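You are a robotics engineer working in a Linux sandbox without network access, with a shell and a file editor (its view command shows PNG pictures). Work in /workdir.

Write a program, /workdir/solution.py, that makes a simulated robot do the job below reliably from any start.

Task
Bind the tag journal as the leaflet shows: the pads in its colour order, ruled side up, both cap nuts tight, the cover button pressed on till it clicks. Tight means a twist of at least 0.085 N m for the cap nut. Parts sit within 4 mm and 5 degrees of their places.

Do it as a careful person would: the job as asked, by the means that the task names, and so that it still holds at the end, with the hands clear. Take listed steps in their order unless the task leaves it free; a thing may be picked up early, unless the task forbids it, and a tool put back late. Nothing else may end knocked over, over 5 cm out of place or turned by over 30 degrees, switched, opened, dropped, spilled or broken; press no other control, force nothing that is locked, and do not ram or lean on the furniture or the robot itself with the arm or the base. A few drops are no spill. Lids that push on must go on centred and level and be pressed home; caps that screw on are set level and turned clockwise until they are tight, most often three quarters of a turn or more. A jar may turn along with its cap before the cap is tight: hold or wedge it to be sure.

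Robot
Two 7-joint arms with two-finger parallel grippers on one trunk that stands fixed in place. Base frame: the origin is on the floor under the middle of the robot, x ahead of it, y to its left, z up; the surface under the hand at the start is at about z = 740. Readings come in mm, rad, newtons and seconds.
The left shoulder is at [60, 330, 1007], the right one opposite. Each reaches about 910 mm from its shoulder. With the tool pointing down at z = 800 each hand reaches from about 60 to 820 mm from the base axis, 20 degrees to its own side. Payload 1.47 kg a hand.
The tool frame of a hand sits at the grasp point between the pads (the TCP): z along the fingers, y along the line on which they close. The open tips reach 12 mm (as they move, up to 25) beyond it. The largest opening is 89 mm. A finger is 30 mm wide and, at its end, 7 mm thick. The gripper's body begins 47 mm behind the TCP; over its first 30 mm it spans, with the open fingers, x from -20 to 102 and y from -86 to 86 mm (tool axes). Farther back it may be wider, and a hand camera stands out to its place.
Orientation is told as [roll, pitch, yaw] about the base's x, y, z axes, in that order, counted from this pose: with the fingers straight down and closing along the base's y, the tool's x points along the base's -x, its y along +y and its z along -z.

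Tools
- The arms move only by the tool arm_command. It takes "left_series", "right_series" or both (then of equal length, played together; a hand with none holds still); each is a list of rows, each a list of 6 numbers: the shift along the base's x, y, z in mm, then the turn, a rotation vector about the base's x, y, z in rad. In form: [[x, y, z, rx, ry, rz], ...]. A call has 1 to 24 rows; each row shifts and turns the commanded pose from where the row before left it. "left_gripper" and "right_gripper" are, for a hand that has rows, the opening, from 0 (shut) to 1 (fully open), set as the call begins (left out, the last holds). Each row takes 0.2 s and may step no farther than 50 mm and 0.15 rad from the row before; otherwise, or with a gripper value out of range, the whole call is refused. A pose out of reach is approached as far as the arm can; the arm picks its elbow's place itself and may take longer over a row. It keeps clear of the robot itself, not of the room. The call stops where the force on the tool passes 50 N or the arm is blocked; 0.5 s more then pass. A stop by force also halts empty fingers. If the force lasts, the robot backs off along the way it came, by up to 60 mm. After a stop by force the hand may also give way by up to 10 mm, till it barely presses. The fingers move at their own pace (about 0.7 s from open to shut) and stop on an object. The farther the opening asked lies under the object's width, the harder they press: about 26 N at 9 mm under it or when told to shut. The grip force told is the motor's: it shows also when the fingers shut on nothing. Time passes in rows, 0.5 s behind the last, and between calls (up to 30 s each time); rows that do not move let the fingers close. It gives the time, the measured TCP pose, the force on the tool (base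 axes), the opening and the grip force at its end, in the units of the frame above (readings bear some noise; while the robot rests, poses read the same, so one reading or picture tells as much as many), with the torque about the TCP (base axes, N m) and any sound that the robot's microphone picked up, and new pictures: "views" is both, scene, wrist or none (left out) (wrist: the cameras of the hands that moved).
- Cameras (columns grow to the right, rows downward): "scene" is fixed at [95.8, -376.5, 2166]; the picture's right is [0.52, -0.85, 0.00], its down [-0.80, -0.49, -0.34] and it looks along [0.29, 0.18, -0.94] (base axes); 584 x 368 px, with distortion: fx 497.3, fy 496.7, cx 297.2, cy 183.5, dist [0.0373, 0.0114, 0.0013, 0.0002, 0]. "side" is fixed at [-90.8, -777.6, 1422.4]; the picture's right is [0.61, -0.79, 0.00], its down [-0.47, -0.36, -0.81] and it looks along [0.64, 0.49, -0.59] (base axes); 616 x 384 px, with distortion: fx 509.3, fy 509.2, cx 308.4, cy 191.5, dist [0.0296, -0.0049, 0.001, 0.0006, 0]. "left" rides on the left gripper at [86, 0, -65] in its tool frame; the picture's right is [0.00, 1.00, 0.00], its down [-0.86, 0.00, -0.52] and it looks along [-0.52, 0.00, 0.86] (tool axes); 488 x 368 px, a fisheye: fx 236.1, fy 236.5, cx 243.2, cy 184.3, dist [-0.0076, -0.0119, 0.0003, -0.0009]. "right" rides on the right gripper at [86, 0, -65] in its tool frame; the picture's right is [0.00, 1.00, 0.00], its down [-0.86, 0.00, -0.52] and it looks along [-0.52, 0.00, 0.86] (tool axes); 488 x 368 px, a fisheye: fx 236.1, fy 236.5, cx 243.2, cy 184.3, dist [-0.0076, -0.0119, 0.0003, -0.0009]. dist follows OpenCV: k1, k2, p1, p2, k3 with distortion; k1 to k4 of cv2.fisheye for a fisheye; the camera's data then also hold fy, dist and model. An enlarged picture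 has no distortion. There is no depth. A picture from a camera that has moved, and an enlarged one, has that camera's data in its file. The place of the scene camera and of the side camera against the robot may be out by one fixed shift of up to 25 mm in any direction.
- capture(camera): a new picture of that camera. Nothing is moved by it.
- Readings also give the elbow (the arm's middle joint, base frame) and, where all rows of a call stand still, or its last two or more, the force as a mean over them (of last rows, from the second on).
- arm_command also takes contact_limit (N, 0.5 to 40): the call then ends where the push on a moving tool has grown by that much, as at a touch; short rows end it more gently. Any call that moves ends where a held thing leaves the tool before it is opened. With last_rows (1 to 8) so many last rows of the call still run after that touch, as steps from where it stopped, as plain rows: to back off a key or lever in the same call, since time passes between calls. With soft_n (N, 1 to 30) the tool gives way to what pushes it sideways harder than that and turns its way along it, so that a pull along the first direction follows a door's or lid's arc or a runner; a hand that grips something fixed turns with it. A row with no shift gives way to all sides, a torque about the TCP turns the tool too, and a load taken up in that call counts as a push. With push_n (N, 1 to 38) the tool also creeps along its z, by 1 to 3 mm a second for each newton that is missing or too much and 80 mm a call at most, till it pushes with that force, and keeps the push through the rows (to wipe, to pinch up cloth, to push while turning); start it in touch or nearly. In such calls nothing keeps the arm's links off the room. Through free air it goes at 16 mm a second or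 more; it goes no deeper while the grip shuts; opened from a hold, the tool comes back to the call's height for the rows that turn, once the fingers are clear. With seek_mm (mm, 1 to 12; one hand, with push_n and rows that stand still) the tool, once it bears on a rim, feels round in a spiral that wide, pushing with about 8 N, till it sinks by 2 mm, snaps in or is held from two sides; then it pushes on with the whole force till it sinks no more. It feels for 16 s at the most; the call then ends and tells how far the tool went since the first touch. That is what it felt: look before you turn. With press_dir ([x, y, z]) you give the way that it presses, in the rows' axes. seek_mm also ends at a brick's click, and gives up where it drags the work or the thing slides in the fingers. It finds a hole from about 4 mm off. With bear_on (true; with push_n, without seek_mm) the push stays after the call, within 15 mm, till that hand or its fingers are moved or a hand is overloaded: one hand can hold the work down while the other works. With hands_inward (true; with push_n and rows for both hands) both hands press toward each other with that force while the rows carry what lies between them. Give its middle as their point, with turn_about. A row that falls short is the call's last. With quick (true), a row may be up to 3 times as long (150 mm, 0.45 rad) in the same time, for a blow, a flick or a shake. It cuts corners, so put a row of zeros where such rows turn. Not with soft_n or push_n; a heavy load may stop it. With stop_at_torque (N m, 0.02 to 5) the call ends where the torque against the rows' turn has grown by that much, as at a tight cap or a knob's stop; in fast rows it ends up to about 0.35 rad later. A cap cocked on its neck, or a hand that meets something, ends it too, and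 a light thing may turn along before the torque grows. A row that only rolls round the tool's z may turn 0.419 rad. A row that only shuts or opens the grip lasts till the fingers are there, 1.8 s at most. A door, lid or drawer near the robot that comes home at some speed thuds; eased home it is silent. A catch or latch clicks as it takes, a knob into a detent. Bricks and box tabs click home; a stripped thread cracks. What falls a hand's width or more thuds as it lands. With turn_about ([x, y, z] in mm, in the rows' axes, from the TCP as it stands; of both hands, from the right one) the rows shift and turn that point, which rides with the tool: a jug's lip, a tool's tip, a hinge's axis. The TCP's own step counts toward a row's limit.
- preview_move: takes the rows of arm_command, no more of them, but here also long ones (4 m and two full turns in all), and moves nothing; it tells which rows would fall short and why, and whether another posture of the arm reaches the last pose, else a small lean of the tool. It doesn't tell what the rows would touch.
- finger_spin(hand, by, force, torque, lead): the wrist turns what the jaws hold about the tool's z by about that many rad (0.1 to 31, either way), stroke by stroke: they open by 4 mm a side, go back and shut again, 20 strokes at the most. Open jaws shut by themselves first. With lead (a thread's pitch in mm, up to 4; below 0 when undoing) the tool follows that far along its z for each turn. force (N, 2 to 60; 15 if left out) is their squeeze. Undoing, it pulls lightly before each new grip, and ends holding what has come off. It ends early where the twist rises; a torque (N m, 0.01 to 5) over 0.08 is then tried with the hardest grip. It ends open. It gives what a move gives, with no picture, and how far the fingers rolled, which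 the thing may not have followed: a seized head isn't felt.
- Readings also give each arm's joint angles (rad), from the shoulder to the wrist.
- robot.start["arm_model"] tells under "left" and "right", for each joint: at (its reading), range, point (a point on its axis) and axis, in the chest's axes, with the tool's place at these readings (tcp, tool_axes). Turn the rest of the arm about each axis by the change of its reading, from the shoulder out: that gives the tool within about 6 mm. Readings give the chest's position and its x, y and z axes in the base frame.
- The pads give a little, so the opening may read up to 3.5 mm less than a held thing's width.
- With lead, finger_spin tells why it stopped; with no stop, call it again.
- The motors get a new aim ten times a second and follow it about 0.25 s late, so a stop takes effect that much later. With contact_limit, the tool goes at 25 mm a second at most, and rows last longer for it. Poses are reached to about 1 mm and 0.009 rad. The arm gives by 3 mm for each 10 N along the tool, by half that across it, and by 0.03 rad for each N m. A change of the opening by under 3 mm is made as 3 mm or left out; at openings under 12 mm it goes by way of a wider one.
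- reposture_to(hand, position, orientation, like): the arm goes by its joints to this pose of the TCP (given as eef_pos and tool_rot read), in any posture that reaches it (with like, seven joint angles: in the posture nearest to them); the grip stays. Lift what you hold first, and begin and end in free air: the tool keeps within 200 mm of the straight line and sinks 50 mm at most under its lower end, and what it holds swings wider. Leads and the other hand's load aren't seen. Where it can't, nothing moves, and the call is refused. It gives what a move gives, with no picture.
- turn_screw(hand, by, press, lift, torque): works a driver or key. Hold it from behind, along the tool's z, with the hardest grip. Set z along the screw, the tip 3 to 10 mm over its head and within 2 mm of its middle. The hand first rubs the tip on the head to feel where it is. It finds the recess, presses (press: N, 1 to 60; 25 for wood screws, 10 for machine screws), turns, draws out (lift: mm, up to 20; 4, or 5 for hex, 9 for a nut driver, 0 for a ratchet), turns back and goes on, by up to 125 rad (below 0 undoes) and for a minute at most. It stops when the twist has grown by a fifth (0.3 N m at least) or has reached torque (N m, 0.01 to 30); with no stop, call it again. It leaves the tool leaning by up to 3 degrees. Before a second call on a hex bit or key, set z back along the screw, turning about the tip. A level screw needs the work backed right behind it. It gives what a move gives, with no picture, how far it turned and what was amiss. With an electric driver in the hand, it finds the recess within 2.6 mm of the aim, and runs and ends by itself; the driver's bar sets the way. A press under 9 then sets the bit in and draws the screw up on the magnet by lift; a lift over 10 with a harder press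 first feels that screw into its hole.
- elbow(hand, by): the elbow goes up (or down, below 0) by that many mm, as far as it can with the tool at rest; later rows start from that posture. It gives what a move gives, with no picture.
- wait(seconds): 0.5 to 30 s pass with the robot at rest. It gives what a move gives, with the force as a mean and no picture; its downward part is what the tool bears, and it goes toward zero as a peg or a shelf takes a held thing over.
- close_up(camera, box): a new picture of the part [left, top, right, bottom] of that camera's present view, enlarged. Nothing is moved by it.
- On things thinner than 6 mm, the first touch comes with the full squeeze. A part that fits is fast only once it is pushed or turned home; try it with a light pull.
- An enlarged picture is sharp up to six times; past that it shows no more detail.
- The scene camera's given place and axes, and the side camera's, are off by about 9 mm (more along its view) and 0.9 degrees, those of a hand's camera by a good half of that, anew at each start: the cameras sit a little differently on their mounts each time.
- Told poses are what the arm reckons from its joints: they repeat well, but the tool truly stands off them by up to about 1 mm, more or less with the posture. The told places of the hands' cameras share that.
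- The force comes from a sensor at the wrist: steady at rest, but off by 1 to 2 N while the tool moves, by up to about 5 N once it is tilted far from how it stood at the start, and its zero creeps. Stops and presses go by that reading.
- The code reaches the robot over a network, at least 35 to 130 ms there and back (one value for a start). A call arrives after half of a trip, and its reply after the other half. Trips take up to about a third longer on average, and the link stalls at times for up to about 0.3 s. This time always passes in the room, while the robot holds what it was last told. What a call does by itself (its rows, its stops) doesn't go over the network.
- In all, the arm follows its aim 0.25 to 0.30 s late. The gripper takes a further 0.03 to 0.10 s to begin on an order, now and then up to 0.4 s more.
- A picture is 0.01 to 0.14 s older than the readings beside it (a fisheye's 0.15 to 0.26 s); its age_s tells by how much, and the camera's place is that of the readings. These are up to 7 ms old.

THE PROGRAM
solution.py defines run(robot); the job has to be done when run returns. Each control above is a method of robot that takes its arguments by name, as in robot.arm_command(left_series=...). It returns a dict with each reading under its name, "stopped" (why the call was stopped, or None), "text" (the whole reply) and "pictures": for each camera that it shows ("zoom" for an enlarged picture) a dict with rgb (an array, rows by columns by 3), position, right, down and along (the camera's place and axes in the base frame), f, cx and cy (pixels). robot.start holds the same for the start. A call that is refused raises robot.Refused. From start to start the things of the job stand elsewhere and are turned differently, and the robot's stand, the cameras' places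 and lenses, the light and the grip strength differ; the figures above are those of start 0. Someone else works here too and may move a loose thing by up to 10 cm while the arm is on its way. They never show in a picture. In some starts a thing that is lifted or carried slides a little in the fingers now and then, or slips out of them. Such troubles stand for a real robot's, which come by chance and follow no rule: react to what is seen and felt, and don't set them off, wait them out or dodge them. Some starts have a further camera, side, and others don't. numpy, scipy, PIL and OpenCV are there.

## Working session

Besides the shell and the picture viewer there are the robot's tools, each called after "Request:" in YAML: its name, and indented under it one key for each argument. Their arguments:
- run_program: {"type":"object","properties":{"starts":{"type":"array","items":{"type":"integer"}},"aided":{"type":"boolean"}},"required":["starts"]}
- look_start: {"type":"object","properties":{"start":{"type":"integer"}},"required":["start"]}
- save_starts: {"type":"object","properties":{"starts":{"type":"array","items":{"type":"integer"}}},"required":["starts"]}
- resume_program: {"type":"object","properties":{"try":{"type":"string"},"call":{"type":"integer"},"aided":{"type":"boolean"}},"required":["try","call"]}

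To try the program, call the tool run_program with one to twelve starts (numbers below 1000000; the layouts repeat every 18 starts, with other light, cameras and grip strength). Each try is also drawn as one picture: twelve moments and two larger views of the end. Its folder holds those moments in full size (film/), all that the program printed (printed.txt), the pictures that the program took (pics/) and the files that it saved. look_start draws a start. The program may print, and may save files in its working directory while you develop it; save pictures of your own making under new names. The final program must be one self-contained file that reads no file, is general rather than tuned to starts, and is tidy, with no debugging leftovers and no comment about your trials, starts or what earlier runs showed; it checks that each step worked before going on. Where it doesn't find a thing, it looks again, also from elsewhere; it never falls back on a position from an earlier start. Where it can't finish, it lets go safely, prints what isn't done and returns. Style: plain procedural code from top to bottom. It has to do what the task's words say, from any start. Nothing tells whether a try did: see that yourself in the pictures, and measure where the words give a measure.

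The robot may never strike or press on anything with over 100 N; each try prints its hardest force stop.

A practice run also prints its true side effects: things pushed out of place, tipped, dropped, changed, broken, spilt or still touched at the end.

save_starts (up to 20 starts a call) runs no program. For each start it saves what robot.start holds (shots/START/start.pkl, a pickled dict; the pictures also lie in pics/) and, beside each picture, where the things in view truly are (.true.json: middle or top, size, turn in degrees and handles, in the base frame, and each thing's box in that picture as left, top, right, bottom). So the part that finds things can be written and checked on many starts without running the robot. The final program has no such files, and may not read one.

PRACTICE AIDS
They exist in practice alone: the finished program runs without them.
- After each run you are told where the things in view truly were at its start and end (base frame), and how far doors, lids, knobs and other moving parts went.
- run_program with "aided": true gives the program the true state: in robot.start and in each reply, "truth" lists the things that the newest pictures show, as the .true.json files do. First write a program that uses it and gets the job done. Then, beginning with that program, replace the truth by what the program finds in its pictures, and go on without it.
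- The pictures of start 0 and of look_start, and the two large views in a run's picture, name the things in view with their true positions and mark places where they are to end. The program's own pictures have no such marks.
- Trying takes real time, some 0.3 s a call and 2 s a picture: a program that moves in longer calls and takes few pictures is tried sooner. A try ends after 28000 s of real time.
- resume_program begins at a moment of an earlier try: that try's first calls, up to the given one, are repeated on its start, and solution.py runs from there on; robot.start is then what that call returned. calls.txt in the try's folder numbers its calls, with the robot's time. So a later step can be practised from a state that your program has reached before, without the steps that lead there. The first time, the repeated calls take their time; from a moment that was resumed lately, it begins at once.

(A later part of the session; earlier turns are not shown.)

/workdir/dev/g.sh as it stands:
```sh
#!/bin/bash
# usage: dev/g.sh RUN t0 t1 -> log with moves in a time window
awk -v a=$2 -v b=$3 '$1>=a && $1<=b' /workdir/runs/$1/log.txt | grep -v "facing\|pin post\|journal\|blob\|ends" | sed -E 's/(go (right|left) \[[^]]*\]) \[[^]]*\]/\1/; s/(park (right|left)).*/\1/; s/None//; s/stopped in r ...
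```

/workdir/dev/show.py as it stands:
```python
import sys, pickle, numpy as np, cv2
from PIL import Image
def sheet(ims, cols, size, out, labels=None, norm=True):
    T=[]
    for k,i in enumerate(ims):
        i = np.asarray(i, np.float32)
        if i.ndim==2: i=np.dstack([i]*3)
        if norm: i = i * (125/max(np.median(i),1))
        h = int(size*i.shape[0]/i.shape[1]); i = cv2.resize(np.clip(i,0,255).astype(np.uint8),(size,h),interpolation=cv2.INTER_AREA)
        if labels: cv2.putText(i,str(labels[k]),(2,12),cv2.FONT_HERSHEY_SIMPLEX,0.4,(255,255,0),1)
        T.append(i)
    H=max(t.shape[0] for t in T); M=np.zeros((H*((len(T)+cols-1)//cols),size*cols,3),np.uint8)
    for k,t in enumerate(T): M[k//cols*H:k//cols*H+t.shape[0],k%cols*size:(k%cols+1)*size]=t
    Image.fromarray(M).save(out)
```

```bash
cd /workdir; dev/g.sh 040_start9 1490 1660 150; python3 dev/kept.py 040_start9 1500 1640
```

```text
1490 go right 726.7 -365.4 816.7 0.79 0 0 34.4 -0.2 0.0 0.0 
1493 go right 726.6 -365.8 766.9 0.79 0 0 34.4 -0.5 0.1 0.3 
1495 go right 726.6 -365.8 766.9 0.79 0 0 22.0 -0.5 0.0 0.2 
1495 pick button right 726.6 -365.78 767.26 0.79 0 0 0.36 22.0
1497 go right 618.4 -276.4 850.2 0.35 0 0 22.0 -0.6 0.1 0.5 
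1497 DROP button 618.4 -276.4 850.2 0.35 0 0 
1498 go right 618.8 -275.8 851.9 0.35 0 0 27.9 -0.3 0.0 0.2 
1498 SETBACK button forced drop
1500 go right 618.5 -276.4 935.5 0.35 0 0 27.9 -0.1 0.1 0.1 
1503 park right
1507 go right 548.2 -282.8 838.1 0.1 0.25 0 88.7 -0.5 0.3 0.0 
1507 inspect button 618.66 -276.07 748 array 616.94 -277.79 748 0 0.82 array 587.09 -221.22 815 0 0.29 array 572.94 -293.5 748 0 0.18 
1507 measure button 617.21 -278.58 747.61 0 0 0 1. 
1507 grasp button 0.6 right 617.21 -278.58 767.26 -1.31 0 0 True
1511 go right 616.7 -278 817.1 -1.31 0 0.01 34.4 -0.7 0.0 0.2 
1514 go right 617.5 -278 778.8 -1.31 0 0.01 34.4 -0.6 0.1 1.3 TOUCH 
1516 go right 616.6 -278.8 779.5 -1.31 0 0 13.3 -0.1 0.1 0.1 
1516 pick button right 617.21 -278.58 767.26 -1.31 0 0 11.54 13.3
1518 go right 615.9 -278 779.3 -1.31 0 0 34.4 -0.3 0.0 0.2 
1519 go right 616.2 -278.4 809.9 -1.31 0 0 34.4 -0.3 0.1 0.0 
1519 SETBACK button the fingers did not close on it
1521 go right 615.9 -278.4 935 -1.31 0 0 34.4 -0.3 0.1 0.2 
1524 park right
1528 go right 546.6 -283.8 837.7 0.09 0.25 0 88.7 -0.3 0.2 0.2 
1528 inspect button 617.21 -278.58 748 array 617.07 -278.72 748 0 0.79 array 587.21 -222.15 815 0 0.3 array 568.36 -294.44 748 0 0.21 
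1528 measure button 617.16 -278.69 747.46 0 0 0 1. 
1528 grasp button 1.76 right 617.16 -278.69 767.26 -1.83 0 0 True
1533 go right 617.1 -278.3 816.9 -1.83 0 0 33.5 -0.4 0.0 0.0 
1536 go right 617.9 -278.4 778.8 -1.83 0 0 33.5 -1.3 0.1 2.0 TOUCH 
1538 go right 616.6 -278 779.5 -1.83 0 0 12.4 -0.4 0.0 0.2 
1538 pick button right 617.16 -278.69 767.26 -1.83 0 0 11.54 12.4
1539 go right 616.6 -278 779.4 -1.83 0 0 33.5 -0.3 0.1 0.1 
1540 go right 616.7 -277.7 809.3 -1.83 0 0 33.5 -0.3 0.2 0.1 
1540 SETBACK button the fingers did not close on it
1542 go right 617 -277.9 935.5 -1.83 0 0 33.5 -0.2 0.2 0.1 
1546 park right
1550 go right 546.6 -284.3 837.8 0.09 0.25 0 88.3 -0.2 0.2 0.1 
1550 inspect button 617.16 -278.69 748 array 615.44 -277.26 748 0 0.81 array 587.16 -222.26 815 0 0.3 array 563.58 -294.55 748 0 0.2 
1550 measure button 616.42 -278.08 747.85 0 0 0 1. 
1550 grasp button 2.7 right 619.53 -289.68 767.26 -1.31 0 0 False
1554 go right 619.4 -289 816.5 -1.31 0 0.01 34.4 -0.3 0.1 0.0 
1557 go right 619.7 -289.3 766.9 -1.31 0 0 34.4 -0.3 0.0 0.3 
1560 go right 619.9 -289.2 767.1 -1.31 0 0 21.7 -0.2 0.1 0.2 
1560 pick button right 619.53 -289.68 767.26 -1.31 0 0 0.36 21.7
1562 go right 567.3 -286.8 824 -1.01 0 0 21.7 -0.4 0.1 0.1 
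1562 DROP button 567.3 -286.8 824 -1.01 0 0 
1563 go right 568 -287 823.9 -1.01 0 0 27.6 -0.3 0.0 0.0 
1563 SETBACK button forced drop
1565 go right 567.4 -287.1 935.7 -1.01 0 0 27.6 -0.4 0.1 0.0 
1568 park right
1572 go right 497.5 -292.3 838.6 0.09 0.25 0 88.7 -0.2 0.4 0.1 
1572 inspect button 567.72 -286.97 748 array 559.72 -274.54 748 0 0.72 array 580.15 -203.83 815 0 0.27 array 564.44 -178.69 815 0 0.09 
1574 go right 546.5 -284.2 837.8 0.09 0.25 0 88.7 -0.4 0.2 0.0 
1574 inspect button 616.42 -278.08 748 array 559.71 -275.08 748 0 0.67 array 586.42 -202.8 815 0 0.28 array 565.99 -179.23 815 0 0.06 
1576 go right 489.7 -282.4 837.4 0.11 0.25 0 88.7 -0.2 0.3 0.0 
1576 inspect button 559.72 -274.54 748 array 559.58 -274.69 748 0 0.76 array 580.01 -202.4 815 0 0.29 array 561.15 -177.26 815 0 0.18 
1576 measure button 560.77 -275.05 747 0 0 0 1. 
1576 grasp button 1.98 right 560.77 -275.05 767.26 1.57 0 0 True
1581 go right 560.9 -274.2 817.4 1.57 0 0 34.1 -0.3 0.0 0.2 
1584 go right 561.8 -275.1 778.9 1.57 0 0 34.1 -0.8 0.1 0.5 TOUCH 
1586 go right 561.7 -274.9 779.7 1.57 0 0 13.3 -0.8 0.0 0.1 
1586 pick button right 560.77 -275.05 767.26 1.57 0 0 11.64 13.3
1587 go right 561.7 -274.9 779.7 1.57 0 0 34.1 -0.7 0.0 0.1 
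1588 go right 561.9 -274.6 810.2 1.57 0 0 34.1 -0.5 0.1 0.0 
1588 SETBACK button the fingers did not close on it
1590 go right 561.6 -274.6 935.2 1.57 0 0 34.1 -0.5 0.1 0.1 
1593 park right
1598 go right 490.4 -283.7 837.9 0.11 0.25 0 88.3 -0.5 0.1 0.1 
1598 inspect button 560.77 -275.05 748 array 559.05 -275.19 748 0 0.74 array 579.48 -202.91 815 0 0.31 array 560.62 -177.76 815 0 0.16 
1598 measure button 560.41 -275.02 747.08 0 0 0 0.95 
1598 grasp button 3.41 right 560.41 -275.02 767.26 -2.09 0 0 True
1603 go right 560.4 -273.7 816.8 -2.09 0 0 34.4 -0.5 0.0 0.2 
1606 go right 560.4 -275.2 778.8 -2.09 0 0 34.4 -0.4 0.3 0.3 TOUCH 
1608 go right 560.4 -275 780.1 -2.09 0 0 13.3 -0.6 0.5 0.1 
1608 pick button right 560.41 -275.02 767.26 -2.09 0 0 11.54 13.3
1609 go right 560.4 -275 780.1 -2.1 0 0 34.4 -0.6 0.2 0.1 
1610 go right 560.5 -274.8 809.5 -2.1 0 0 34.4 -0.6 0.2 0.3 
1610 SETBACK button the fingers did not close on it
1612 go right 560.4 -274.5 935.3 -2.1 0 0 34.4 -0.5 0.3 0.2 
1616 park right
1620 go right 490.6 -281.9 837.7 0.11 0.25 0 88.7 -0.5 0.1 0.4 
1620 inspect button 560.41 -275.02 748 array 560.27 -275.16 748 0 0.75 array 580.7 -220.16 815 0 0.31 array 560.27 -176.16 815 0 0.18 
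1620 measure button 560.66 -274.87 747.37 0 0 0 0.97 
1620 grasp button 3.71 right 560.66 -274.87 767.26 -1.05 0 0 True
1624 go right 560.5 -274.5 816.6 -1.05 0 0 34.4 -0.5 0.1 0.2 
1627 go right 560.6 -273.5 778.8 -1.05 0 0 34.4 -0.8 0.1 0.8 TOUCH 
1629 go right 560.9 -273.8 779.8 -1.05 0 0 13.6 -0.4 0.0 0.1 
1629 pick button right 560.66 -274.87 767.26 -1.05 0 0 11.54 13.6
1630 go right 560.9 -273.8 779.8 -1.05 0 0 34.4 -0.4 0.0 0.1 
1631 go right 560.7 -274.3 809.7 -1.05 0 0 34.4 -0.4 0.0 0.4 
1631 SETBACK button the fingers did not close on it
1633 go right 560.3 -274.2 935.1 -1.05 0 0 34.4 -0.5 0.2 0.3 
1636 park right
1640 go right 490.4 -281.7 838 0.11 0.25 0 88.7 -0.7 0.0 0.3 
1640 inspect button 560.66 -274.87 748 array 560.52 -275.01 748 0 0.78 array 580.95 -221.59 815 0 0.29 array 560.52 -176.01 815 0 0.18 
1640 measure button 560.61 -274.9 747.15 0 0 0 0.97 
1640 grasp button 4.07 right 560.61 -274.9 767.26 0 0 0 True
1643 go right 560.3 -274.3 816.5 0.01 0 0 33.5 -0.7 0.3 0.5 
1645 go right 560.4 -274 774.8 0.01 0 0 33.5 -0.5 0.1 0.0 TOUCH 
1647 go right 560.6 -274.2 775.7 0 0 0 12.7 -0.6 0.2 0.0 
1647 pick button right 560.61 -274.9 767.26 0 0 0 7.54 12.7
1649 go right 560.6 -274.2 775.7 0 0 0 33.5 -0.5 0.1 0.1 
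1650 go right 560.6 -274.4 806.6 0 0 0 33.5 -0.4 0.3 0.0 
1650 SETBACK button the fingers did not close on it
1651 go right 560.6 -274.7 935 0 0 0 33.5 -0.5 0.2 0.1 
1654 park right
1659 go right 490.6 -283.7 837.3 0.11 0.25 0.01 88.7 -0.3 0.1 0.0 
1659 inspect button 560.61 -274.9 748 array 560.47 -275.04 748 0 0.75 array 579.33 -202.75 815 0 0.31 array 560.47 -177.61 815 0 0.17 
1659 measure button 560.33 -274.85 747.27 0 0 0 0.98 
1659 grasp button 4.18 right 557.22 -286.44 767.26 1.31 0 0 False
```

View /workdir/tmp/m.png

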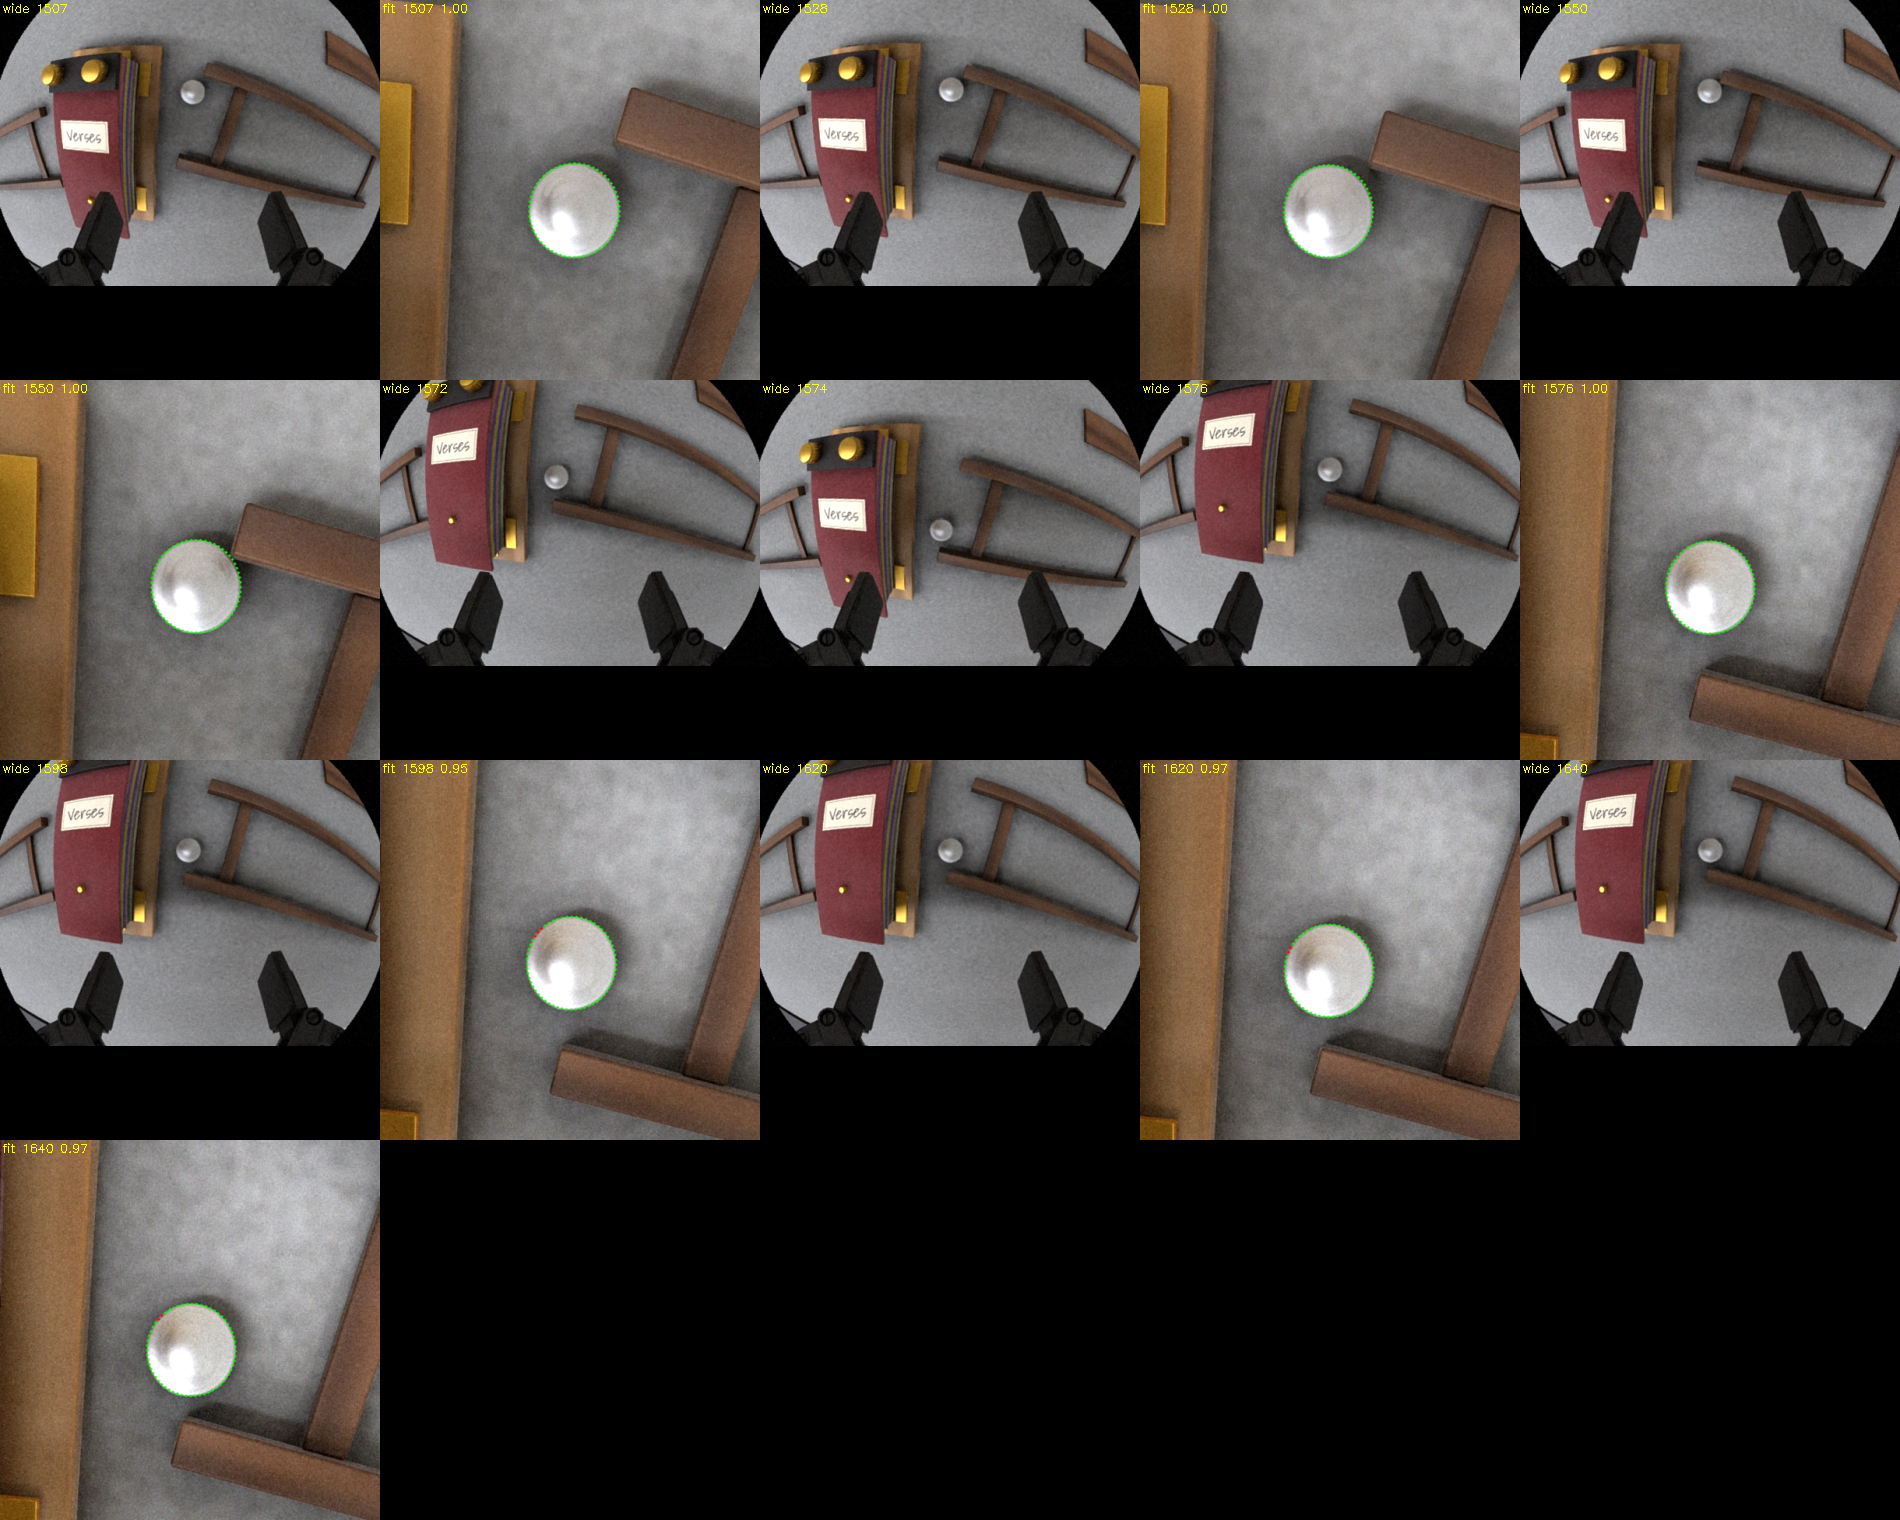

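```bash
cd /workdir; grep -n "SETBACK" runs/040_start13/log.txt | tail -14; grep -n "SETBACK" runs/040_start14/log.txt | tail -16
```

```text
685:876 SETBACK first cap nut forced drop
703:898 SETBACK first cap nut forced drop
747:1121 SETBACK second cap nut forced drop
764:1144 SETBACK second cap nut the fingers did not close on it
781:1167 SETBACK second cap nut the fingers did not close on it
798:1191 SETBACK second cap nut the fingers did not close on it
815:1214 SETBACK second cap nut the fingers did not close on it
832:1236 SETBACK second cap nut the fingers did not close on it
849:1258 SETBACK second cap nut the fingers did not close on it
866:1282 SETBACK second cap nut the fingers did not close on it
883:1304 SETBACK second cap nut the fingers did not close on it
901:1330 SETBACK second cap nut the fingers did not close on it
918:1356 SETBACK second cap nut the fingers did not close on it
935:1381 SETBACK second cap nut the fingers did not close on it
697:938 SETBACK first cap nut forced drop
741:1158 SETBACK second cap nut forced drop
764:1192 SETBACK second cap nut the fingers did not close on it
784:1221 SETBACK second cap nut forced drop
871:1506 SETBACK button forced drop
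889:1536 SETBACK button forced drop
913:1572 SETBACK button it does not click
917:1578 SETBACK button stopped in row 10 (right hand): the held thing left the tool
944:1630 SETBACK button it does not click
976:1693 SETBACK button it does not click
1004:1751 SETBACK button it does not click
1035:1812 SETBACK button it does not click
1040:1821 SETBACK button stopped in row 7 (right hand): the force on the tool passed its limit at 50 N (the readings are from after the stop)
1068:1880 SETBACK button it does not click
1097:1938 SETBACK button it does not click
1125:1994 SETBACK button it does not click
```

```bash
cd /workdir; dev/g.sh 040_start13 1121 1195 150; python3 dev/kept.py 040_start13 1121 1170; cp tmp/m.png tmp/m1.png;  dev/g.sh 040_start14 1506 1635 150; python3 dev/kept.py 040_start14 1506 1700
```

```text
1121 go right 586.1 -89.1 855.9 0.32 0.3 0 20.0 0.5 0.1 0.3 'heard: thud' 
1121 SETBACK second cap nut forced drop
1122 go right 585.6 -88.6 935.3 0.32 0.3 0 20.0 0.5 0.3 0.3 
1124 park right
1130 go right 528.9 -115.1 829 0.43 0.25 0.01 88.8 0.6 0.0 0.4 
1130 inspect second cap nut 585.66 -89.07 748 array 585.66 -83.07 748 0 0.78 array 596.66 -104.07 815 0 0.28 
1132 go right 494.8 -69.8 829.5 0.43 0.25 0 88.8 0.8 0.1 0.4 
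1132 stance nut 0.0 0.07 586.21 -83.41 754.54 0 0 0 
1132 measure nut 586.19 -83.47 752.05 0 0 0 0.81 0.8 0.82 0.81 
1132 grasp nut 1.48 right 586.19 -83.47 769.27 1.57 0 0 True
1137 go right 586.3 -83.5 819.6 1.57 0 0 25.5 0.7 0.0 0.4 
1140 go right 586.1 -83.6 778.9 1.57 0 0 25.5 0.3 0.1 1.3 TOUCH 
1141 go right 586 -83.3 780.1 1.57 0 0 5.5 0.6 0.1 0.6 
1141 pick nut right 586.19 -83.47 769.27 1.57 0 0 9.63 5.5
1143 go right 585.9 -83.3 780 1.57 0 0 25.5 0.6 0.1 0.6 
1144 go right 586.2 -84 810 1.57 0 0 25.5 0.6 0.1 0.4 
1144 SETBACK second cap nut the fingers did not close on it
1145 go right 586.2 -83.5 934.7 1.57 0 0 25.5 0.5 0.3 0.1 
1147 park right
1152 go right 531.1 -108 829.5 0.44 0.25 0 88.4 0.4 0.1 0.4 
1152 inspect second cap nut 586.19 -83.47 748 array 586.19 -83.47 748 0 0.8 
1155 go right 495.2 -70.2 829 0.44 0.25 0 88.4 0.4 0.3 0.4 
1155 stance nut 0.0 0.06 586.09 -83.3 755.26 0 0 0 
1155 measure nut 586.09 -83.33 752.85 0 0 0 0.78 0.79 0.79 0.78 
1155 grasp nut 1.97 right 586.09 -83.33 769.27 -1.05 0 0 True
1160 go right 586.8 -83.8 819.2 -1.05 0 0 25.9 0.5 0.2 0.6 
1163 go right 587.5 -82.5 777 -1.05 0 0 26.3 0.3 0.2 1.7 TOUCH 
1164 go right 587.1 -82.6 778.3 -1.05 0 0 4.4 0.6 0.2 1.5 
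1164 pick nut right 586.09 -83.33 769.27 -1.05 0 0 7.73 4.4
1166 go right 587.1 -82.6 778.2 -1.05 0 0 25.5 0.7 0.1 0.6 
1167 go right 587.3 -82.9 808.1 -1.05 0 0 25.5 0.5 0.1 0.2 
1167 SETBACK second cap nut the fingers did not close on it
1168 go right 587.3 -83.1 934.7 -1.05 0 0 25.5 0.6 0.0 0.6 
1172 park right
1177 go right 529.5 -109.8 829.8 0.43 0.25 0 88.8 0.7 0.1 0.6 
1177 inspect second cap nut 586.09 -83.33 748 array 587.09 -82.33 748 0 0.79 
1180 go right 495.8 -70.1 829.2 0.44 0.25 0 88.8 0.6 0.1 0.7 
1180 stance nut 0.0 0.06 587.28 -82.66 753.94 0 0 0 
1180 measure nut 587.23 -82.68 751.88 0 0 0 0.88 
1180 grasp nut 2.84 right 581.23 -72.29 769.27 -1.05 0 0 False
1184 go right 581.4 -72.6 818.9 -1.05 0 0 25.5 0.7 0.1 0.7 
1187 go right 582.2 -72.2 778.8 -1.05 0 0 25.9 0.1 0.1 1.6 TOUCH 
1188 go right 582 -72.3 780.1 -1.05 0.01 0 5.5 0.6 0.1 0.4 
1188 pick nut right 581.23 -72.29 769.27 -1.05 0 0 9.53 5.5
1190 go right 582 -72.4 780.1 -1.04 0.01 0 25.5 0.4 0.2 0.5 
1191 go right 582.1 -72.9 810.1 -1.04 0.01 0 25.5 0.9 0.1 0.5 
1191 SETBACK second cap nut the fingers did not close on it
1192 go right 581.3 -72.8 934.7 -1.04 0.01 0 25.5 0.7 0.0 0.6 
1506 go right 662.2 -286.4 826.1 0.34 0 0 27.6 0.3 0.3 0.3 
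1506 SETBACK button forced drop
1508 go right 661.7 -286.6 935.9 0.34 0 0 27.6 0.1 0.7 0.1 
1510 park right
1514 go right 593.3 -302.2 823.3 0.07 0.25 0 88.4 -0.5 0.3 0.5 
1514 inspect button 662.11 -286.38 748 array 705.97 -275.52 748 0 0.65 array 679.25 -220.52 815 0 0.26 
1518 go right 693.9 -310.1 825 0.05 0.25 0 88.4 -0.4 0.4 0.5 
1518 inspect button 763.4 -296.04 748 array 703.55 -274.18 748 0 0.79 
1521 go right 660.7 -331.3 824.5 0.79 0.25 0 88.4 0.1 0.4 0.6 
1521 inspect button 703.55 -274.18 748 array 704.97 -275.9 748 0 0.86 array 682.97 -219.33 815 0 0.3 
1521 measure button 705.12 -275.83 747.65 0 0 0 0.68 0.68 0.68 0.7 
1521 grasp button 0.17 right 705.12 -275.83 767.26 -1.57 0 0 True
1527 go right 704.5 -276.2 816.5 -1.57 0 0 34.4 0.0 0.3 0.1 
1530 go right 705.1 -276.7 766.8 -1.57 0 0 34.4 0.2 0.1 0.1 
1532 go right 704.6 -276.7 766.9 -1.57 0 0 22.0 0.1 0.2 0.2 
1532 pick button right 705.12 -275.83 767.26 -1.57 0 0 0.46 22.0
1535 go right 645.2 -216.5 856.6 0.33 0 0.01 22.0 -0.1 0.4 0.1 
1535 DROP button 645.2 -216.5 856.6 0.33 0 0.01 
1536 go right 645.3 -216.9 856.6 0.33 0 0.01 28.0 0.0 0.4 0.2 
1536 SETBACK button forced drop
1538 go right 645.3 -216.6 935.9 0.33 0 0.01 28.0 0.1 0.4 0.2 
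1540 park right
1544 go right 577.6 -239.4 891.2 0.19 0.25 0 88.4 -0.3 0.5 0.6 
1544 inspect button 645.23 -216.77 815 array 643.52 -213.77 815 0 0.94 array 678.09 -191.77 815 0 0.38 
1544 measure button 643.43 -215.03 815.96 0 0 0 1. 
1544 grasp button 1.25 right 643.43 -215.03 834.72 0.26 0 0 True
1546 go right 643.7 -214.8 884 0.26 0 0 33.6 0.2 0.3 0.4 
1549 go right 643.4 -214.8 834.4 0.26 0 0 33.6 -0.2 0.2 0.0 
1551 go right 643.3 -214.8 834.4 0.26 0 0 22.0 -0.2 0.2 0.0 
1551 pick button right 643.43 -215.03 834.72 0.26 0 0 0.32 22.0
1553 go right 628.3 -200.5 849.1 0.01 0 0 22.0 0.0 0.5 0.2 
1554 go right 627.9 -201.5 838.5 0 0 0 22.0 0.2 0.2 0.1 
1555 go right 628.6 -200.3 838.5 0 0 0 22.0 0.4 0.4 0.0 
1556 go right 628.6 -200.4 839.7 0 0 0 22.0 0.0 0.3 0.5 
1558 go right 628 -200.7 838.4 0 0 0 22.0 0.2 0.7 0.1 
1558 line up -0.16 0.05 8.46 0 0 0. 
1558 go right 628.4 -200.3 838.3 0 0 0 22.0 0.2 0.4 0.2 TOUCH 
1558 lower 8.36 True
1561 push {'push_n': 13} 631.7 -199.7 836.1 0 0.01 0 'chest position: -0.1 0.0 1007.1 ' 'chest axes: 1.0 0.0 0.0002 0.0 1.0 0.0001 -0.0002 0.0001 1.0 
1568 push {'push_n': 20 'seek_mm': 5} 636 -194.8 827.6 0 0 0 'chest axes: 1.0 0.0 0.0 0.0 1.0 0.0 0.0 0.0 1.0 ' 'stopped in row 8 right hand : it sank
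1570 push {'push_n': 30} 638.7 -193.8 827.2 0 0.01 0 'chest position: -0.9 0.1 1006.9 ' 'chest axes: 1.0 0.0 0.0009 0.0 1.0 0.0001 -0.0009 0.0001 1.0 
1572 go right 636.4 -194.3 830.7 0 0 0 21.6 0.4 0.4 0.1 
1572 pull 0.4 0.4 0.1 
1572 SETBACK button it does not click
1574 go right 497.7 -140.3 785.5 0.7 0.01 0 10.8 -0.3 0.1 0.6 stopped in row 10 right hand : the held thing left the tool; the commanded pose is now t
1576 go right 497.3 -140.4 934.4 0.71 0 0 13.6 0.3 0.3 0.1 
1578 park right
1578 SETBACK button stopped in row 10 right hand : the held thing left the tool
1583 go right 428.4 -129 824.8 0.29 0.25 0.01 88.8 -0.8 0.7 0.4 
1583 inspect button 497.7 -140.3 748 array 521.13 -151.44 748 0 0.8 array 588.7 -17.87 748 0 0.08 
1586 go right 576.4 -238.3 891.7 0.19 0.24 0 88.8 -0.3 0.3 0.6 
1586 inspect button 643.43 -215.03 815 array 519.14 -150.75 748 0 0.59 array 679.43 -212.03 815 0 0.34 
1590 go right 451.1 -137.7 824.7 0.33 0.25 0 88.8 -0.6 0.8 0.8 
1590 inspect button 521.13 -151.44 748 array 520.99 -151.59 748 0 0.89 array 588.56 -18.01 748 0 0.05 array 635.7 -18.01 748 0 0.14 
1590 measure button 520.75 -151.68 741.79 0 0 0 0.75 0.9 
1590 grasp button 0.01 right 520.75 -151.68 767.26 0.26 0 0 True
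1593 go right 521.2 -152.1 817.1 0.26 0 0 33.6 0.2 0.5 0.2 
1596 go right 521.6 -152.3 766.9 0.26 0 0 33.6 0.1 0.4 0.1 
1598 go right 521.6 -152.3 766.9 0.26 0 0 21.6 0.1 0.4 0.1 
1598 pick button right 520.75 -151.68 767.26 0.26 0 0 0.36 21.6
1601 go right 628.7 -200.3 849.2 0 0 0 21.6 0.1 0.6 0.3 
1602 go right 628.9 -201.3 839.4 0 0 0 21.6 0.1 0.5 0.2 
1603 go right 628.7 -201.2 839.3 0 0 0 21.6 0.3 0.2 0.2 
1604 go right 628.5 -199.6 838 0 0 0 21.6 0.0 0.1 0.1 
1605 go right 628.8 -201.2 838.8 0 0 0 21.6 0.1 0.1 0.2 
1606 go right 629.3 -200.4 839 0 0 0 21.6 0.2 0.2 0.0 
1606 line up 0.58 0.38 9.1 0 0 0. 
1607 go right 628.8 -199.8 832.7 0 0 0 21.6 0.3 0.4 0.5 TOUCH 
1607 lower 2.8 True
1610 push {'push_n': 13} 630.4 -199.1 832.1 0 0.01 0 'chest position: -0.4 0.1 1006.8 ' 'chest axes: 1.0 0.0 0.0003 0.0 1.0 0.0001 -0.0003 0.0001 1.0 
1626 push {'push_n': 20 'seek_mm': 5} 622.3 -196.2 827.3 0.01 0.01 0.01 'chest position: -0.3 0.1 1006.8 ' 'chest axes: 1.0 0.0 0.0002 0.0 1.0 0.0001 
1629 push {'push_n': 30} 623.6 -194.5 826.7 0 0.01 0.01 'chest position: -0.6 0.1 1006.9 ' 'chest axes: 1.0 0.0 0.0008 0.0 1.0 0.0001 -0.0008 0.0001 1
1630 go right 621.6 -196.9 831.3 0 0.01 0.01 21.6 0.1 0.3 0.1 
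1630 pull 0.1 0.3 0.1 
1630 SETBACK button it does not click
1634 go right 499.1 -101.8 786 0.7 0.01 0 21.6 -0.1 0.2 0.5 
```

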